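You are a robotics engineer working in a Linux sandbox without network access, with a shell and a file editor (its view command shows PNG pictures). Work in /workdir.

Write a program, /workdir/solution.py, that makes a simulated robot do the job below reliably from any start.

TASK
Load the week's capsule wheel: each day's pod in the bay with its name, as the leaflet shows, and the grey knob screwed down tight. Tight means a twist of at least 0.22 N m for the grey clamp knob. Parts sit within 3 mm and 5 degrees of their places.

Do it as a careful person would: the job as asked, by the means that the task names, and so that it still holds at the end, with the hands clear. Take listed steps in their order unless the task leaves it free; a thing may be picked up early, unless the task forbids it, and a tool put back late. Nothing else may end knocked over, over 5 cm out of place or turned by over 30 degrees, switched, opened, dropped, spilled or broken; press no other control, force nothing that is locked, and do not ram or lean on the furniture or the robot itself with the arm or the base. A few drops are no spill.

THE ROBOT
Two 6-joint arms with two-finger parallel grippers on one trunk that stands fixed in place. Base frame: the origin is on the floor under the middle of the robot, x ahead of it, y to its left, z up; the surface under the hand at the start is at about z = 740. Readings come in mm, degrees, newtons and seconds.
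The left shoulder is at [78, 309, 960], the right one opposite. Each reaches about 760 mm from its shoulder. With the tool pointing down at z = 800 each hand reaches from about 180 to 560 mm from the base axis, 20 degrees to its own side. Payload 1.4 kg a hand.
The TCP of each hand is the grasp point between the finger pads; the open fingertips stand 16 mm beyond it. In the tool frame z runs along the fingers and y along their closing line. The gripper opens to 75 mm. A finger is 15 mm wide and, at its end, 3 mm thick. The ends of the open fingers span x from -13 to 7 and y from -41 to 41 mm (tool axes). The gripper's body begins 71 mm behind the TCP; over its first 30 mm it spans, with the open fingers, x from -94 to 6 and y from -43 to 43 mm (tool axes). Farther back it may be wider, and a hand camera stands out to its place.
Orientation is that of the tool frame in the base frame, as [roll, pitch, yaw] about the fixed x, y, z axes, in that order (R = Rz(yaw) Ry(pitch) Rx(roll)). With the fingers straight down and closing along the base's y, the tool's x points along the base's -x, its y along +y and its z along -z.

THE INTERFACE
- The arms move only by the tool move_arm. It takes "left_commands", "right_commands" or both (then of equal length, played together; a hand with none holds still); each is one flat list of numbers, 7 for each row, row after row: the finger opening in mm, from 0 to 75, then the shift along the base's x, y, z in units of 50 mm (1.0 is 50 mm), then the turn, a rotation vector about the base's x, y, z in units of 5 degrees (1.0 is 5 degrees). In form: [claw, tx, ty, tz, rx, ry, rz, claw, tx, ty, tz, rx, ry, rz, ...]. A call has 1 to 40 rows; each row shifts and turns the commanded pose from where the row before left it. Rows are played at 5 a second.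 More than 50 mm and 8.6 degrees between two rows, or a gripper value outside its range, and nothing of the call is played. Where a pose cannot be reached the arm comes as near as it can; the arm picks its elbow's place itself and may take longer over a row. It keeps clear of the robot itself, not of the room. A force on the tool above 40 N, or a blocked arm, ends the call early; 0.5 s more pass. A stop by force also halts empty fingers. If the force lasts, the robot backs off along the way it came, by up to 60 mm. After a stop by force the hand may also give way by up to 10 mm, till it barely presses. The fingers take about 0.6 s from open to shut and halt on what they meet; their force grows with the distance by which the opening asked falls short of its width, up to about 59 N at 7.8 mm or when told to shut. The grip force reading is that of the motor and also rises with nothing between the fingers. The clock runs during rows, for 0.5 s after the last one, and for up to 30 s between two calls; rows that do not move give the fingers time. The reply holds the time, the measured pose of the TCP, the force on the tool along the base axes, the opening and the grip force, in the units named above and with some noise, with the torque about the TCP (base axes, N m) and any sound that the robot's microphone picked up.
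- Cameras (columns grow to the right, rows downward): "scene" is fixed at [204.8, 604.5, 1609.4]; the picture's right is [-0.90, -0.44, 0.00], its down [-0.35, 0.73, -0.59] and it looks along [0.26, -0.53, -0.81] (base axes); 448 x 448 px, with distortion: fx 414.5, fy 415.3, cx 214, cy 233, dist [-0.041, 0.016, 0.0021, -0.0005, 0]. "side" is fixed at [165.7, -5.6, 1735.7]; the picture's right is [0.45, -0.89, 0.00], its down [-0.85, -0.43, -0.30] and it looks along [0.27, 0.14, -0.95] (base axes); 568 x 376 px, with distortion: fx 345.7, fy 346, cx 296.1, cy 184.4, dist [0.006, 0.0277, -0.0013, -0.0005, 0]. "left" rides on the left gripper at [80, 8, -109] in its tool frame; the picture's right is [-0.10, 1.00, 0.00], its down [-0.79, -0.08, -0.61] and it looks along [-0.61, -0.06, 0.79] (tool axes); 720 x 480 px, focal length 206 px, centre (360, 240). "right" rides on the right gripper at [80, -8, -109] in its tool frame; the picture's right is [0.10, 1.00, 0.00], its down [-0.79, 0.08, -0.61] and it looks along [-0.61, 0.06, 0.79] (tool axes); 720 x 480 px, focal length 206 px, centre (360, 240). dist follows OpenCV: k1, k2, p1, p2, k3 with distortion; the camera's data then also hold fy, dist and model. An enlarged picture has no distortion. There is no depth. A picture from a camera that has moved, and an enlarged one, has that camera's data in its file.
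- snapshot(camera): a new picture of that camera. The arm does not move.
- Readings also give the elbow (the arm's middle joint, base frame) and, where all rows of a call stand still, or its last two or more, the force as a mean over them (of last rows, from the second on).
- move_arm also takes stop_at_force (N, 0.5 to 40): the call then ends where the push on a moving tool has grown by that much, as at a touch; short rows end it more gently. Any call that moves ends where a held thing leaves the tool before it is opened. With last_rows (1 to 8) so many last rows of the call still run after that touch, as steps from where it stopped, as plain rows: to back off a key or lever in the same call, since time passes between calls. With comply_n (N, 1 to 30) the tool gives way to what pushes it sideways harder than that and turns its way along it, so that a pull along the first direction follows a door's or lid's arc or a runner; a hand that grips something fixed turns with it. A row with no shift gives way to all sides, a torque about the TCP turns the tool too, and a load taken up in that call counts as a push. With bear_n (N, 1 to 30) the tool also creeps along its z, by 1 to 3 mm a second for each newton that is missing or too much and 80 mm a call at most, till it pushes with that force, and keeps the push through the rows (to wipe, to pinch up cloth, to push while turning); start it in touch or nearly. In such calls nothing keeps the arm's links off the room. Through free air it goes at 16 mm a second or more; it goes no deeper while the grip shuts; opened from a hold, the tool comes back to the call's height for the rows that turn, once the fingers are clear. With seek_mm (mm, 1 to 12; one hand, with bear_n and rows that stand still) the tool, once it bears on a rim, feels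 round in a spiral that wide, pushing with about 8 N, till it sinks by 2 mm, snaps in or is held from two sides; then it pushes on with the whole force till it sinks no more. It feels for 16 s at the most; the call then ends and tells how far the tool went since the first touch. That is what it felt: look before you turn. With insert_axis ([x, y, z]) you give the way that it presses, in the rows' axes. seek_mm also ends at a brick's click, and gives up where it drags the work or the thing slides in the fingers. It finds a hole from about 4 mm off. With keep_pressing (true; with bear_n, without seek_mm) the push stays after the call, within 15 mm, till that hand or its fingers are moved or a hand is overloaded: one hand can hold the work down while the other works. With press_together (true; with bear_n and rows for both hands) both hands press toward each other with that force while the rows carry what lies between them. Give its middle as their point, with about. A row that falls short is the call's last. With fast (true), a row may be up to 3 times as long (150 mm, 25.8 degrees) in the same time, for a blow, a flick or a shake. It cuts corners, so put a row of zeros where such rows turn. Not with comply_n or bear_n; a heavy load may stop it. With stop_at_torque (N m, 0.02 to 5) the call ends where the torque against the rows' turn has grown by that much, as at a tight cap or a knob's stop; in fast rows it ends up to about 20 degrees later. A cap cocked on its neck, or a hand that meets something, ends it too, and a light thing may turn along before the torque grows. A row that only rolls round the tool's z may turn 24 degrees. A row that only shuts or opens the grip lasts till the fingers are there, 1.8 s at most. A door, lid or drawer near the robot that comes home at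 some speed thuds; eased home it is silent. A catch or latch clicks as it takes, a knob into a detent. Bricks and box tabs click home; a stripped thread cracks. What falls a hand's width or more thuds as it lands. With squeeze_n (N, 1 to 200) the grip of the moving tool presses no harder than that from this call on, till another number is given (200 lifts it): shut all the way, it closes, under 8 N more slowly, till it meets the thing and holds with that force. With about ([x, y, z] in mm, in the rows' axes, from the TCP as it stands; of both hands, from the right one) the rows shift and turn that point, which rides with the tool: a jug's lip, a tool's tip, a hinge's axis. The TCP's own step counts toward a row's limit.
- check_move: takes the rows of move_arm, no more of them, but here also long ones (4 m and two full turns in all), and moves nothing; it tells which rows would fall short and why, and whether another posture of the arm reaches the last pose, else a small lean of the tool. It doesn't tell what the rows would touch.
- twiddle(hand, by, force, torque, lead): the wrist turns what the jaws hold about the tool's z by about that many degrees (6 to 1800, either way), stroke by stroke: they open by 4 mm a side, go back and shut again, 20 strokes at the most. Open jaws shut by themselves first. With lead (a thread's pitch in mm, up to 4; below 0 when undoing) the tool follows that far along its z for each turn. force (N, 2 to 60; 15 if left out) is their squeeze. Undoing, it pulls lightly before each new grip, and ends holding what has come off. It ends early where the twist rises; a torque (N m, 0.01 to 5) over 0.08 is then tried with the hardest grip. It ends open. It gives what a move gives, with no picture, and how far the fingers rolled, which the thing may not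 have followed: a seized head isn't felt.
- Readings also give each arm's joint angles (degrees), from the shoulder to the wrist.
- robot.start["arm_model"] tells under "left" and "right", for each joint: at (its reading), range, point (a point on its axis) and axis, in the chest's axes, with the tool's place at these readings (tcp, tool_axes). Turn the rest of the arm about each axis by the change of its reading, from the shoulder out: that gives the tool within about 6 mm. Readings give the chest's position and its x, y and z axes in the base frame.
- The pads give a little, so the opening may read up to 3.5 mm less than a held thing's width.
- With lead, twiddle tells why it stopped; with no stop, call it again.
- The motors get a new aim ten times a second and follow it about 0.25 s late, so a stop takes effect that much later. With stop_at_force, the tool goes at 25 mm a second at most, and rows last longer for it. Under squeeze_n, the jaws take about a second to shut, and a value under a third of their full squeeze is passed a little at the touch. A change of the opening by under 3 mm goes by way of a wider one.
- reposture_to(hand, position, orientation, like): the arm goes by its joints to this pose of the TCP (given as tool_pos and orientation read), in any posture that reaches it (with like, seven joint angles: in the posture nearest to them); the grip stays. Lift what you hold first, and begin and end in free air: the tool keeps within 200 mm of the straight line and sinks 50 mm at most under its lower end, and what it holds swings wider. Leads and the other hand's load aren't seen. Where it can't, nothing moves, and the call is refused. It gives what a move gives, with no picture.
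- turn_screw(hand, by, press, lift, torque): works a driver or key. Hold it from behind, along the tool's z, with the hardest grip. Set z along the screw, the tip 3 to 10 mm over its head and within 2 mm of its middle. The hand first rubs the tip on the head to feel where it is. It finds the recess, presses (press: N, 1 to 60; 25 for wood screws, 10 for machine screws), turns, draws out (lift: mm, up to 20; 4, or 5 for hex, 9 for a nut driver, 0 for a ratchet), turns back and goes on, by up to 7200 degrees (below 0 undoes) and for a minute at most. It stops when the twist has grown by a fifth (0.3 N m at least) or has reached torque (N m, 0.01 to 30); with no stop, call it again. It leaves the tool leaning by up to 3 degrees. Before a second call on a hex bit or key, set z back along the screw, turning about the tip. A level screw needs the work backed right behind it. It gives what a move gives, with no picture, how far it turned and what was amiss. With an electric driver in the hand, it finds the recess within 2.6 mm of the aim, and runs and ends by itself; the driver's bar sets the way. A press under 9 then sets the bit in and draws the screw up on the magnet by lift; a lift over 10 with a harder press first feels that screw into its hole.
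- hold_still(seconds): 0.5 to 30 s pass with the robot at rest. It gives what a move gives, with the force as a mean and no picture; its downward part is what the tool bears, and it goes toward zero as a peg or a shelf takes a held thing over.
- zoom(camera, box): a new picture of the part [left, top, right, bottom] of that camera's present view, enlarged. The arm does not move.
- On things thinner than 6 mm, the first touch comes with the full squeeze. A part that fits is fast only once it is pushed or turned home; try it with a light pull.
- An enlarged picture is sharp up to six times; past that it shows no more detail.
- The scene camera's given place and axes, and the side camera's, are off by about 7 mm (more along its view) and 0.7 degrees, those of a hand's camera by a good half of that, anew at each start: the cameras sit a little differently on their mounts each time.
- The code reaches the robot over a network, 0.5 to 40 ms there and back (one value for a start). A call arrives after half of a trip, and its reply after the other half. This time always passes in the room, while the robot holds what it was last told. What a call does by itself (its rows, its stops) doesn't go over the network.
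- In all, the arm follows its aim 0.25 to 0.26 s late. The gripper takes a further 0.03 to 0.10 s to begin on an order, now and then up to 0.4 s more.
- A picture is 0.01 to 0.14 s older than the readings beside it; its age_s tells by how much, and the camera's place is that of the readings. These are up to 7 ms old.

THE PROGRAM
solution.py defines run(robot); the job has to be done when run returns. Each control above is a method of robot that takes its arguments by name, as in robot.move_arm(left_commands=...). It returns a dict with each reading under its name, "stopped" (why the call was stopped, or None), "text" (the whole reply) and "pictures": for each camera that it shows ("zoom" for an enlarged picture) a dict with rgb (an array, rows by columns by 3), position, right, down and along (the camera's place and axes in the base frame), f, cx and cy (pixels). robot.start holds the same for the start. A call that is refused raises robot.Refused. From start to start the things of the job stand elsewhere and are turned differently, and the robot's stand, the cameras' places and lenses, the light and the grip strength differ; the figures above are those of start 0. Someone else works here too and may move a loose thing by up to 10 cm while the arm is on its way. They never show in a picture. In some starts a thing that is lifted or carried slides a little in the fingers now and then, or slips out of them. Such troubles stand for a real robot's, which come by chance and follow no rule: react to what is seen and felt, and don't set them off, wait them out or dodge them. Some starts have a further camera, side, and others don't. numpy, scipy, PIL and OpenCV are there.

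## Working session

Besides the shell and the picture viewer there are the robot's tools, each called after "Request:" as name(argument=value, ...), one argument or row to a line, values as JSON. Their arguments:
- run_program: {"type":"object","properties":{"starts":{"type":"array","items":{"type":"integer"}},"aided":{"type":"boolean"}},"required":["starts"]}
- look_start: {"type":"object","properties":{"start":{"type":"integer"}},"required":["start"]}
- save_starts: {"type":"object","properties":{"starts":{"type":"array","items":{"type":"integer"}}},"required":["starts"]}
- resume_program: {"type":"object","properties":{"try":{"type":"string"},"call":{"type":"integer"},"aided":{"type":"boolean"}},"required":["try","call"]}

Start 0 reads:
clock: 0.0
left_tool_pos: [282.5, 436.9, 971.3]
left_orientation: [179.2, -0.2, -179.8]
left_contact_force: [1.0, 0.6, -0.8]
left_moment: [0.02, 0.01, -0.03]
left_grip_width: 74.9
left_finger_force: 0.0
left_joint angles: [-26.8, 5.9, 0.0, 100.5, 73.5, 90.8, -26.5]
left_elbow: [101.4, 323.2, 1225.0]
right_tool_pos: [320.1, -231.1, 971.9]
right_orientation: [179.6, 0.1, 180.0]
right_contact_force: [-0.7, -0.2, 0.9]
right_moment: [-0.01, 0.0, 0.04]
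right_grip_width: 75.1
right_finger_force: 0.1
right_joint angles: [12.6, 8.5, 0.0, 97.3, 74.1, 89.6, 12.5]
right_elbow: [119.3, -286.1, 1219.7]
chest position: [0.0, -0.0, 959.9]
chest axes: [[1.0, 0.0, 0.0], [0.0, 1.0, 0.0], [0.0, 0.0, 1.0]]
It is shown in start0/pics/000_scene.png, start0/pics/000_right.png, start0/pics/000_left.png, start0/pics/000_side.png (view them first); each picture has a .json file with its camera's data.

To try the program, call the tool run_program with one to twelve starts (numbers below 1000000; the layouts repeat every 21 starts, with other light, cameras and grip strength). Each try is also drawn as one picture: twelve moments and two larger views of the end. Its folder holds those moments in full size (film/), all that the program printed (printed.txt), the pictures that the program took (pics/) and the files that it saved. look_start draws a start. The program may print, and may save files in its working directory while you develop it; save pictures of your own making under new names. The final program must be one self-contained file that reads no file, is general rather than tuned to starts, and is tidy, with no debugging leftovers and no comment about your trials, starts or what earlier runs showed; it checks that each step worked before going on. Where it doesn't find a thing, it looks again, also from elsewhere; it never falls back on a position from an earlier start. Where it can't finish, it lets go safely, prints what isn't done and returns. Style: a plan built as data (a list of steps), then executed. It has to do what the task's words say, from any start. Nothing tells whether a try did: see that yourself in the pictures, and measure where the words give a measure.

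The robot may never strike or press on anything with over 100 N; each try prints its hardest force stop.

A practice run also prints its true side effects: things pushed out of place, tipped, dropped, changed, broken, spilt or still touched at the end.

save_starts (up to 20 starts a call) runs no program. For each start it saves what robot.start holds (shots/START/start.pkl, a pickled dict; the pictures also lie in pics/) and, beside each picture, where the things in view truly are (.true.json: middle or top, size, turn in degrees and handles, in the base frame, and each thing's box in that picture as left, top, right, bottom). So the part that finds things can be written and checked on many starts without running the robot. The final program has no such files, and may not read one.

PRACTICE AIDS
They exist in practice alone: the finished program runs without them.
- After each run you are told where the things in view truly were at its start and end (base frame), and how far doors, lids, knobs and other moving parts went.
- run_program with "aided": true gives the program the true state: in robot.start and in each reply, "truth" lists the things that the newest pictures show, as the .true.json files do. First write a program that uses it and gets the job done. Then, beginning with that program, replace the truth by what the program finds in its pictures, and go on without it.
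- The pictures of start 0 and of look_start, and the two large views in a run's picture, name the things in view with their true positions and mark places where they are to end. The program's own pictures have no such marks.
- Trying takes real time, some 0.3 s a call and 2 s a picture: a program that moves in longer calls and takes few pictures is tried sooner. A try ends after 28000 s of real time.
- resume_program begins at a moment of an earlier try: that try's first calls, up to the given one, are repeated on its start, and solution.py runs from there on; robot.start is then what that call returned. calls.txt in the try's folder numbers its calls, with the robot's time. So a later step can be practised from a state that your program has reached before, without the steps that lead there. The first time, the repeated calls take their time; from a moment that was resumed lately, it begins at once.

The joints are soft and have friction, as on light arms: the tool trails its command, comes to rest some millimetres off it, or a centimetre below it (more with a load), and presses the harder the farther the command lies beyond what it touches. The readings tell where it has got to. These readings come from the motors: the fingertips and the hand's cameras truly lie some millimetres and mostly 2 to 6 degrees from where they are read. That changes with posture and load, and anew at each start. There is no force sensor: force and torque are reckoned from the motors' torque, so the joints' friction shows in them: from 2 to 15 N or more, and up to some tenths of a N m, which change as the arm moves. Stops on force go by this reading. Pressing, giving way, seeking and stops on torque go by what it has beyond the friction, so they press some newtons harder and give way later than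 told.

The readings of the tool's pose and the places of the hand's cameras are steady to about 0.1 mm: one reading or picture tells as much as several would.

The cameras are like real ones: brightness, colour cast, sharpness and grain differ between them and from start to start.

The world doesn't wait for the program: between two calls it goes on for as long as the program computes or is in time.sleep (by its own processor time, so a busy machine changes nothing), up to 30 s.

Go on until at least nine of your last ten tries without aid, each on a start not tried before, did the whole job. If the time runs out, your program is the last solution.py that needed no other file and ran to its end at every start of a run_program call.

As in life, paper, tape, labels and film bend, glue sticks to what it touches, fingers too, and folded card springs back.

```bash
cd /workdir; ls -laR . | head -60; cat start0/pics/*.json; nproc; free -g; python3 -V; pip list 2>/dev/null
```

```text
.:
total 16
drwxr-xr-x  4 agent agent 4096 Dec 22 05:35 .
drwxr-xr-x 22 root  root  4096 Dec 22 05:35 ..
drwxr-xr-x  2 agent agent 4096 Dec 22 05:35 pics
drwxr-xr-x  3 agent agent 4096 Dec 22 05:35 start0

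./pics:
total 8
drwxr-xr-x 2 agent agent 4096 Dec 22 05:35 .
drwxr-xr-x 4 agent agent 4096 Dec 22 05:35 ..

./start0:
total 12
drwxr-xr-x 3 agent agent 4096 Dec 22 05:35 .
drwxr-xr-x 4 agent agent 4096 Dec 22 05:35 ..
drwxr-xr-x 2 agent agent 4096 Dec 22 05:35 pics

./start0/pics:
total 1476
drwxr-xr-x 2 agent agent   4096 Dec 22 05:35 .
drwxr-xr-x 3 agent agent   4096 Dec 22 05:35 ..
-rw-r--r-- 1 agent agent    197 Jan  1  1970 000_left.json
-rw-r--r-- 1 agent agent 457468 Jan  1  1970 000_left.png
-rw-r--r-- 1 agent agent    196 Jan  1  1970 000_right.json
-rw-r--r-- 1 agent agent 413189 Jan  1  1970 000_right.png
-rw-r--r-- 1 agent agent    274 Jan  1  1970 000_scene.json
-rw-r--r-- 1 agent agent 285769 Jan  1  1970 000_scene.png
-rw-r--r-- 1 agent agent    271 Jan  1  1970 000_side.json
-rw-r--r-- 1 agent agent 326253 Jan  1  1970 000_side.png
{"position": [203.3, 443.6, 1080.8], "right": [0.0933, 0.9955, 0.0127], "down": [0.7894, -0.0817, 0.6083], "along": [0.6067, -0.0468, -0.7936], "f": 206.1, "cx": 360.0, "cy": 240.0, "age_s": 0.021}{"position": [240.1, -239.4, 1080.9], "right": [-0.0979, 0.9952, 0.0059], "down": [0.7858, 0.0736, 0.614], "along": [0.6107, 0.0647, -0.7893], "f": 206.1, "cx": 360.0, "cy": 240.0, "age_s": 0.017}{"position": [204.8, 604.5, 1609.4], "right": [-0.9003, -0.4353, 0.0], "down": [-0.3519, 0.7278, -0.5885], "along": [0.2562, -0.5299, -0.8085], "f": 414.5, "cx": 214.0, "cy": 233.0, "fy": 415.3, "dist": [-0.041, 0.016, 0.0021, -0.0005, 0], "model": "radial", "age_s": 0.085}{"position": [165.7, -5.6, 1735.7], "right": [0.4484, -0.8938, 0.0], "down": [-0.8512, -0.427, -0.305], "along": [0.2726, 0.1368, -0.9523], "f": 345.7, "cx": 296.1, "cy": 184.4, "fy": 346.0, "dist": [0.006, 0.0277, -0.0013, -0.0005, 0], "model": "radial", "age_s": 0.049}2
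               total        used        free      shared  buff/cache   available
Mem:               3           0           3           0           0           3
Swap:              0           0           0
Python 3.13.15
```

View /workdir/start0/pics/000_scene.png

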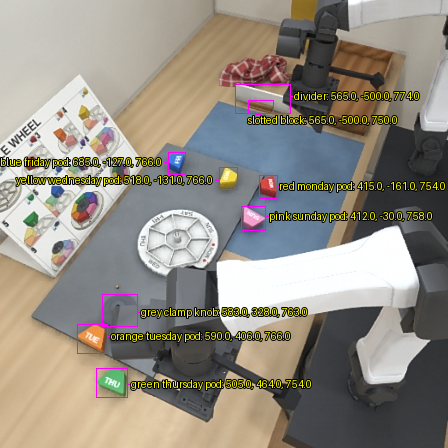

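View /workdir/start0/pics/000_right.png

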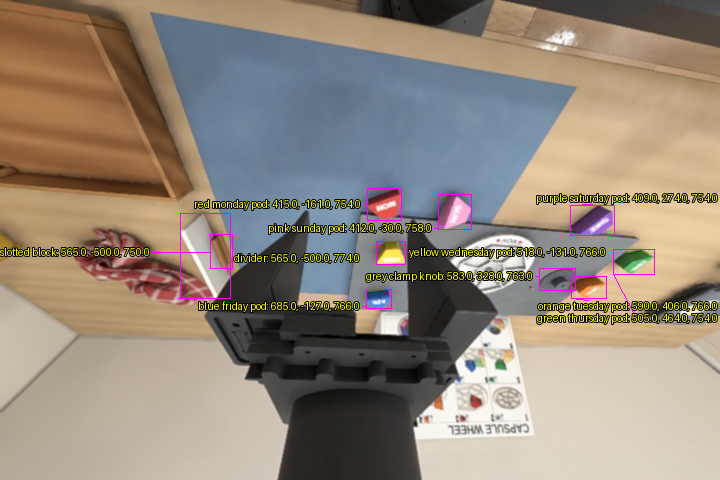

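View /workdir/start0/pics/000_left.png

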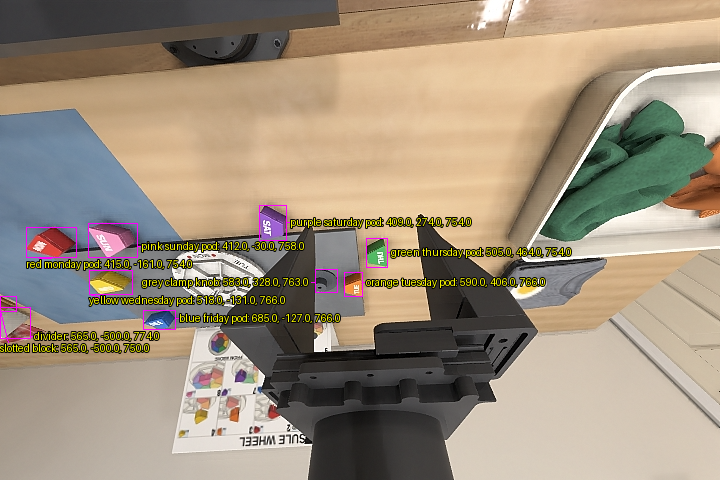

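View /workdir/start0/pics/000_side.png

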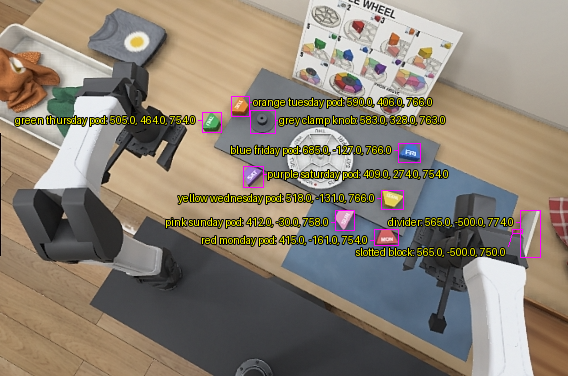

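Request:
save_starts(
  starts=[0,1,2,3,4,5,6,7,8,9,10,11,12,13,14,15,16,17,18,19],
)

```text
shots/0: start.pkl, pics/000_scene.true.json, pics/000_right.true.json, pics/000_left.true.json, pics/000_side.true.json
shots/1: start.pkl, pics/000_scene.true.json, pics/000_right.true.json, pics/000_left.true.json, pics/000_side.true.json
shots/2: start.pkl, pics/000_scene.true.json, pics/000_right.true.json, pics/000_left.true.json, pics/000_side.true.json
shots/3: start.pkl, pics/000_scene.true.json, pics/000_right.true.json, pics/000_left.true.json, pics/000_side.true.json
shots/4: start.pkl, pics/000_scene.true.json, pics/000_right.true.json, pics/000_left.true.json, pics/000_side.true.json
shots/5: start.pkl, pics/000_scene.true.json, pics/000_right.true.json, pics/000_left.true.json, pics/000_side.true.json
shots/6: start.pkl, pics/000_scene.true.json, pics/000_right.true.json, pics/000_left.true.json, pics/000_side.true.json
shots/7: start.pkl, pics/000_scene.true.json, pics/000_right.true.json, pics/000_left.true.json, pics/000_side.true.json
shots/8: start.pkl, pics/000_scene.true.json, pics/000_right.true.json, pics/000_left.true.json, pics/000_side.true.json
shots/9: start.pkl, pics/000_scene.true.json, pics/000_right.true.json, pics/000_left.true.json, pics/000_side.true.json
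shots/10: start.pkl, pics/000_scene.true.json, pics/000_right.true.json, pics/000_left.true.json, pics/000_side.true.json
shots/11: start.pkl, pics/000_scene.true.json, pics/000_right.true.json, pics/000_left.true.json, pics/000_side.true.json
shots/12: start.pkl, pics/000_scene.true.json, pics/000_right.true.json, pics/000_left.true.json, pics/000_side.true.json
shots/13: start.pkl, pics/000_scene.true.json, pics/000_right.true.json, pics/000_left.true.json, pics/000_side.true.json
shots/14: start.pkl, pics/000_scene.true.json, pics/000_right.true.json, pics/000_left.true.json, pics/000_side.true.json
shots/15: start.pkl, pics/000_scene.true.json, pics/000_right.true.json, pics/000_left.true.json, pics/000_side.true.json
shots/16: start.pkl, pics/000_scene.true.json, pics/000_right.true.json, pics/000_left.true.json, pics/000_side.true.json
shots/17: start.pkl, pics/000_scene.true.json, pics/000_right.true.json, pics/000_left.true.json, pics/000_side.true.json
shots/18: start.pkl, pics/000_scene.true.json, pics/000_right.true.json, pics/000_left.true.json, pics/000_side.true.json
shots/19: start.pkl, pics/000_scene.true.json, pics/000_right.true.json, pics/000_left.true.json, pics/000_side.true.json
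```

Request:
look_start(
  start=1,
)

```text
clock: 0.0
left_tool_pos: [302.3, 142.3, 972.9]
left_orientation: [-179.4, 0.1, -179.9]
left_contact_force: [-0.6, -0.1, -1.3]
left_moment: [-0.03, -0.01, -0.01]
left_grip_width: 75.0
left_finger_force: 0.0
left_joint angles: [28.6, 11.6, 0.0, 93.4, 74.6, 89.6, 28.7]
left_elbow: [124.8, 264.6, 1217.5]
right_tool_pos: [311.8, -118.9, 972.2]
right_orientation: [179.5, 0.1, 179.9]
right_contact_force: [-0.1, 0.7, -0.2]
right_moment: [0.02, 0.0, 0.02]
right_grip_width: 75.1
right_finger_force: 0.2
right_joint angles: [31.3, 16.1, 0.0, 87.9, 75.7, 89.6, 31.4]
right_elbow: [141.8, -251.5, 1213.9]
chest position: [0.2, -0.0, 959.9]
chest axes: [[1.0, 0.0, 0.0], [0.0, 1.0, 0.0], [0.0, 0.0, 1.0]]
pictures: runs/002_start1/pics/000_scene.png, runs/002_start1/pics/000_right.png, runs/002_start1/pics/000_left.png, runs/002_start1/pics/000_side.png
```

```bash
cd /workdir; cat shots/0/pics/000_scene.true.json; echo; echo; cat shots/0/pics/000_side.true.json; ls -la shots/0 shots/0/pics; python3 -c "
import pickle
d=pickle.load(open('shots/0/start.pkl','rb'))
for k,v in d.items():
    if k=='pictures':
        for c,p in v.items():
            print(c,{a:(b.shape if hasattr(b,'shape') and a=='rgb' else b) for a,b in p.items()})
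    else: print(k,repr(v))
import numpy,scipy,cv2,PIL
print(numpy.__version__,scipy.__version__,cv2.__version__,PIL.__version__)
"
```

```text
{"time_s": 0.0, "things": [{"name": "red monday pod", "centre": [415.0, -161.0, 754.0], "size": [65.0, 40.0, 28.0], "yaw": -62.0, "tilt": 0, "foot_top_z": [740.0, 768.0], "box": [259, 175, 277, 198]}, {"name": "orange tuesday pod", "centre": [590.0, 406.0, 766.0], "size": [65.0, 40.0, 28.0], "yaw": 178.0, "tilt": 0, "foot_top_z": [752.0, 780.0], "box": [77, 324, 107, 353]}, {"name": "yellow wednesday pod", "centre": [518.0, -131.0, 766.0], "size": [65.0, 40.0, 28.0], "yaw": 98.0, "tilt": 0, "foot_top_z": [752.0, 780.0], "box": [219, 167, 237, 189]}, {"name": "green thursday pod", "centre": [505.0, 464.0, 754.0], "size": [65.0, 40.0, 28.0], "yaw": -176.0, "tilt": 0, "foot_top_z": [740.0, 768.0], "box": [96, 368, 127, 397]}, {"name": "blue friday pod", "centre": [685.0, -127.0, 766.0], "size": [65.0, 40.0, 28.0], "yaw": -76.0, "tilt": 0, "foot_top_z": [752.0, 780.0], "box": [168, 152, 185, 174]}, {"name": "purple saturday pod", "centre": [409.0, 274.0, 754.0], "size": [65.0, 40.0, 28.0], "yaw": -16.0, "tilt": 0, "foot_top_z": [740.0, 768.0]}, {"name": "pink sunday pod", "centre": [412.0, -30.0, 758.0], "size": [65.0, 40.0, 28.0], "yaw": -3.0, "tilt": 15, "foot_top_z": [735.0, 781.0], "box": [241, 206, 265, 230]}, {"name": "grey clamp knob", "centre": [583.0, 328.0, 763.0], "size": [80.0, 80.0, 22.0], "yaw": 0.0, "tilt": 0, "foot_top_z": [752.0, 774.0], "box": [102, 294, 137, 326]}, {"name": "divider", "centre": [565.0, -500.0, 774.0], "size": [189.0, 8.0, 58.0], "yaw": 0.0, "tilt": 0, "foot_top_z": [745.0, 803.0], "box": [235, 84, 290, 113]}, {"name": "slotted block", "centre": [565.0, -500.0, 750.0], "size": [80.0, 40.0, 20.0], "yaw":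 0.0, "tilt": 0, "foot_top_z": [740.0, 760.0], "box": [248, 100, 273, 113]}]}

{"time_s": 0.0, "things": [{"name": "red monday pod", "centre": [415.0, -161.0, 754.0], "size": [65.0, 40.0, 28.0], "yaw": -62.0, "tilt": 0, "foot_top_z": [740.0, 768.0], "box": [374, 229, 398, 245]}, {"name": "orange tuesday pod", "centre": [590.0, 406.0, 766.0], "size": [65.0, 40.0, 28.0], "yaw": 178.0, "tilt": 0, "foot_top_z": [752.0, 780.0], "box": [231, 96, 249, 116]}, {"name": "yellow wednesday pod", "centre": [518.0, -131.0, 766.0], "size": [65.0, 40.0, 28.0], "yaw": 98.0, "tilt": 0, "foot_top_z": [752.0, 780.0], "box": [381, 190, 403, 209]}, {"name": "green thursday pod", "centre": [505.0, 464.0, 754.0], "size": [65.0, 40.0, 28.0], "yaw": -176.0, "tilt": 0, "foot_top_z": [740.0, 768.0], "box": [202, 112, 221, 132]}, {"name": "blue friday pod", "centre": [685.0, -127.0, 766.0], "size": [65.0, 40.0, 28.0], "yaw": -76.0, "tilt": 0, "foot_top_z": [752.0, 780.0], "box": [398, 143, 420, 162]}, {"name": "purple saturday pod", "centre": [409.0, 274.0, 754.0], "size": [65.0, 40.0, 28.0], "yaw": -16.0, "tilt": 0, "foot_top_z": [740.0, 768.0], "box": [243, 166, 263, 187]}, {"name": "pink sunday pod", "centre": [412.0, -30.0, 758.0], "size": [65.0, 40.0, 28.0], "yaw": -3.0, "tilt": 15, "foot_top_z": [735.0, 781.0], "box": [335, 210, 354, 230]}, {"name": "grey clamp knob", "centre": [583.0, 328.0, 763.0], "size": [80.0, 80.0, 22.0], "yaw": 0.0, "tilt": 0, "foot_top_z": [752.0, 774.0], "box": [250, 110, 275, 133]}, {"name": "divider", "centre": [565.0, -500.0, 774.0], "size": [189.0, 8.0, 58.0], "yaw": 0.0, "tilt": 0, "foot_top_z": [745.0, 803.0], "box": [520, 210, 540, 257]}, {"name": "slotted block", "centre": [565.0, -500.0, 750.0], "size": [80.0, 40.0, 20.0], "yaw": 0.0, "tilt": 0, "foot_top_z":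 [740.0, 760.0], "box": [512, 229, 522, 233]}]}shots/0:
total 3256
drwxr-xr-x  3 agent agent    4096 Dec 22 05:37 .
drwxr-xr-x 22 agent agent    4096 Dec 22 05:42 ..
drwxr-xr-x  2 agent agent    4096 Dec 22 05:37 pics
-rw-r--r--  1 agent agent 3321665 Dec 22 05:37 start.pkl

shots/0/pics:
total 1488
drwxr-xr-x 2 agent agent   4096 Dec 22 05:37 .
drwxr-xr-x 3 agent agent   4096 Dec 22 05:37 ..
-rw-r--r-- 1 agent agent    197 Jan  1  1970 000_left.json
-rw-r--r-- 1 agent agent 459333 Jan  1  1970 000_left.png
-rw-r--r-- 1 agent agent   1760 Jan  1  1970 000_left.true.json
-rw-r--r-- 1 agent agent    196 Jan  1  1970 000_right.json
-rw-r--r-- 1 agent agent 416406 Jan  1  1970 000_right.png
-rw-r--r-- 1 agent agent   1770 Jan  1  1970 000_right.true.json
-rw-r--r-- 1 agent agent    274 Jan  1  1970 000_scene.json
-rw-r--r-- 1 agent agent 280711 Jan  1  1970 000_scene.png
-rw-r--r-- 1 agent agent   1738 Jan  1  1970 000_scene.true.json
-rw-r--r-- 1 agent agent    271 Jan  1  1970 000_side.json
-rw-r--r-- 1 agent agent 318291 Jan  1  1970 000_side.png
-rw-r--r-- 1 agent agent   1769 Jan  1  1970 000_side.true.json
stopped None
text 'clock: 0.0\nleft_tool_pos: [282.5, 436.9, 971.3]\nleft_orientation: [179.2, -0.2, -179.8]\nleft_contact_force: [1.0, 0.6, -0.8]\nleft_moment: [0.02, 0.01, -0.03]\nleft_grip_width: 74.9\nleft_finger_force: 0.0\nleft_joint angles: [-26.8, 5.9, 0.0, 100.5, 73.5, 90.8, -26.5]\nleft_elbow: [101.4, 323.2, 1225.0]\nright_tool_pos: [320.1, -231.1, 971.9]\nright_orientation: [179.6, 0.1, 180.0]\nright_contact_force: [-0.7, -0.2, 0.9]\nright_moment: [-0.01, 0.0, 0.04]\nright_grip_width: 75.1\nright_finger_force: 0.1\nright_joint angles: [12.6, 8.5, 0.0, 97.3, 74.1, 89.6, 12.5]\nright_elbow: [119.3, -286.1, 1219.7]\nchest position: [0.0, -0.0, 959.9]\nchest axes: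 [[1.0, 0.0, 0.0], [0.0, 1.0, 0.0], [0.0, 0.0, 1.0]]'
clock 0.0
left_tool_pos [282.5, 436.9, 971.3]
left_orientation [179.2, -0.2, -179.8]
left_contact_force [1.0, 0.6, -0.8]
left_moment [0.02, 0.01, -0.03]
left_grip_width 74.9
left_finger_force 0.0
left_joint angles [-26.8, 5.9, 0.0, 100.5, 73.5, 90.8, -26.5]
left_elbow [101.4, 323.2, 1225.0]
right_tool_pos [320.1, -231.1, 971.9]
right_orientation [179.6, 0.1, 180.0]
right_contact_force [-0.7, -0.2, 0.9]
right_moment [-0.01, 0.0, 0.04]
right_grip_width 75.1
right_finger_force 0.1
right_joint angles [12.6, 8.5, 0.0, 97.3, 74.1, 89.6, 12.5]
right_elbow [119.3, -286.1, 1219.7]
chest position [0.0, -0.0, 959.9]
chest axes [[1.0, 0.0, 0.0], [0.0, 1.0, 0.0], [0.0, 0.0, 1.0]]
scene {'position': array([ 204.8,  604.5, 1609.4]), 'right': array([-0.9003, -0.4353,  0.    ]), 'down': array([-0.3519,  0.7278, -0.5885]), 'along': array([ 0.2562, -0.5299, -0.8085]), 'f': 414.5, 'cx': 214.0, 'cy': 233.0, 'fy': 415.3, 'dist': array([-0.041 ,  0.016 ,  0.0021, -0.0005,  0.    ]), 'model': 'radial', 'age_s': 0.085, 'rgb': (448, 448, 3)}
right {'position': array([ 240.1, -239.4, 1080.9]), 'right': array([-0.0979,  0.9952,  0.0059]), 'down': array([0.7858, 0.0736, 0.614 ]), 'along': array([ 0.6107,  0.0647, -0.7893]), 'f': 206.1, 'cx': 360.0, 'cy': 240.0, 'age_s': 0.017, 'rgb': (480, 720, 3)}
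left {'position': array([ 203.3,  443.6, 1080.8]), 'right': array([0.0933, 0.9955, 0.0127]), 'down': array([ 0.7894, -0.0817,  0.6083]), 'along': array([ 0.6067, -0.0468, -0.7936]), 'f': 206.1, 'cx': 360.0, 'cy': 240.0, 'age_s': 0.021, 'rgb': (480, 720, 3)}
side {'position': array([ 165.7,   -5.6, 1735.7]), 'right': array([ 0.4484, -0.8938,  0.    ]), 'down': array([-0.8512, -0.427 , -0.305 ]), 'along': array([ 0.2726,  0.1368, -0.9523]), 'f': 345.7, 'cx': 296.1, 'cy': 184.4, 'fy': 346.0, 'dist': array([ 0.006 ,  0.0277, -0.0013, -0.0005,  0.    ]), 'model': 'radial', 'age_s': 0.049, 'rgb': (376, 568, 3)}
arm_model {'left': {'at': [-26.76, 5.89, 0.0, 100.47, 73.49, 90.81, -26.53], 'range': [[-148.0, 173.0], [-88.0, 118.0], [0.0, 0.0], [2.0, 175.0], [-88.0, 88.0], [2.0, 178.0], [-118.0, 118.0]], 'point': [[60.0, 300.0, -40.9], [77.9, 309.0, 0.0], [77.9, 309.0, 0.0], [102.1, 321.2, 262.6], [327.1, 434.6, 251.2], [362.5, 452.5, 177.3], [327.1, 435.2, 141.9]], 'axis': [[0.0, 0.0, -1.0], [-0.4502, 0.8929, 0.0], [0.0, 0.0, 0.0], [-0.4502, 0.8929, 0.0], [-0.4502, 0.8929, 0.0], [0.8929, 0.4502, 0.0026], [0.0041, -0.0138, 0.9999]], 'slides': [False, False, False, False, False, False, False], 'tcp': [282.6, 436.9, 11.1], 'tool_axes': [[-1.0, -0.0041, 0.004], [-0.004, 0.9999, 0.0138], [-0.0041, 0.0138, -0.9999]]}, 'right': {'at': [12.56, 8.45, 0.0, 97.29, 74.07, 89.64, 12.54], 'range': [[-148.0, 173.0], [-88.0, 118.0], [0.0, 0.0], [2.0, 175.0], [-88.0, 88.0], [2.0, 178.0], [-118.0, 118.0]], 'point': [[60.0, -300.0, -40.9], [79.5, -295.6, 0.0], [79.5, -295.6, 0.0], [117.4, -287.2, 261.1], [363.4, -232.4, 252.4], [402.2, -223.8, 178.5], [363.7, -232.1, 143.1]], 'axis': [[0.0, 0.0, 1.0], [-0.2174, 0.9761, 0.0], [0.0, 0.0, 0.0], [-0.2174, 0.9761, 0.0], [-0.2174, 0.9761, 0.0], [-0.9761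, -0.2174, -0.0032], [0.0018, 0.0069, -1.0]], 'slides': [False, False, False, False, False, False, False], 'tcp': [320.0, -231.2, 12.0], 'tool_axes': [[-1.0, -0.0004, -0.0018], [-0.0004, 1.0, 0.0068], [0.0018, 0.0069, -1.0]]}}
2.3.5 1.16.1 4.12.0 12.3.0
```

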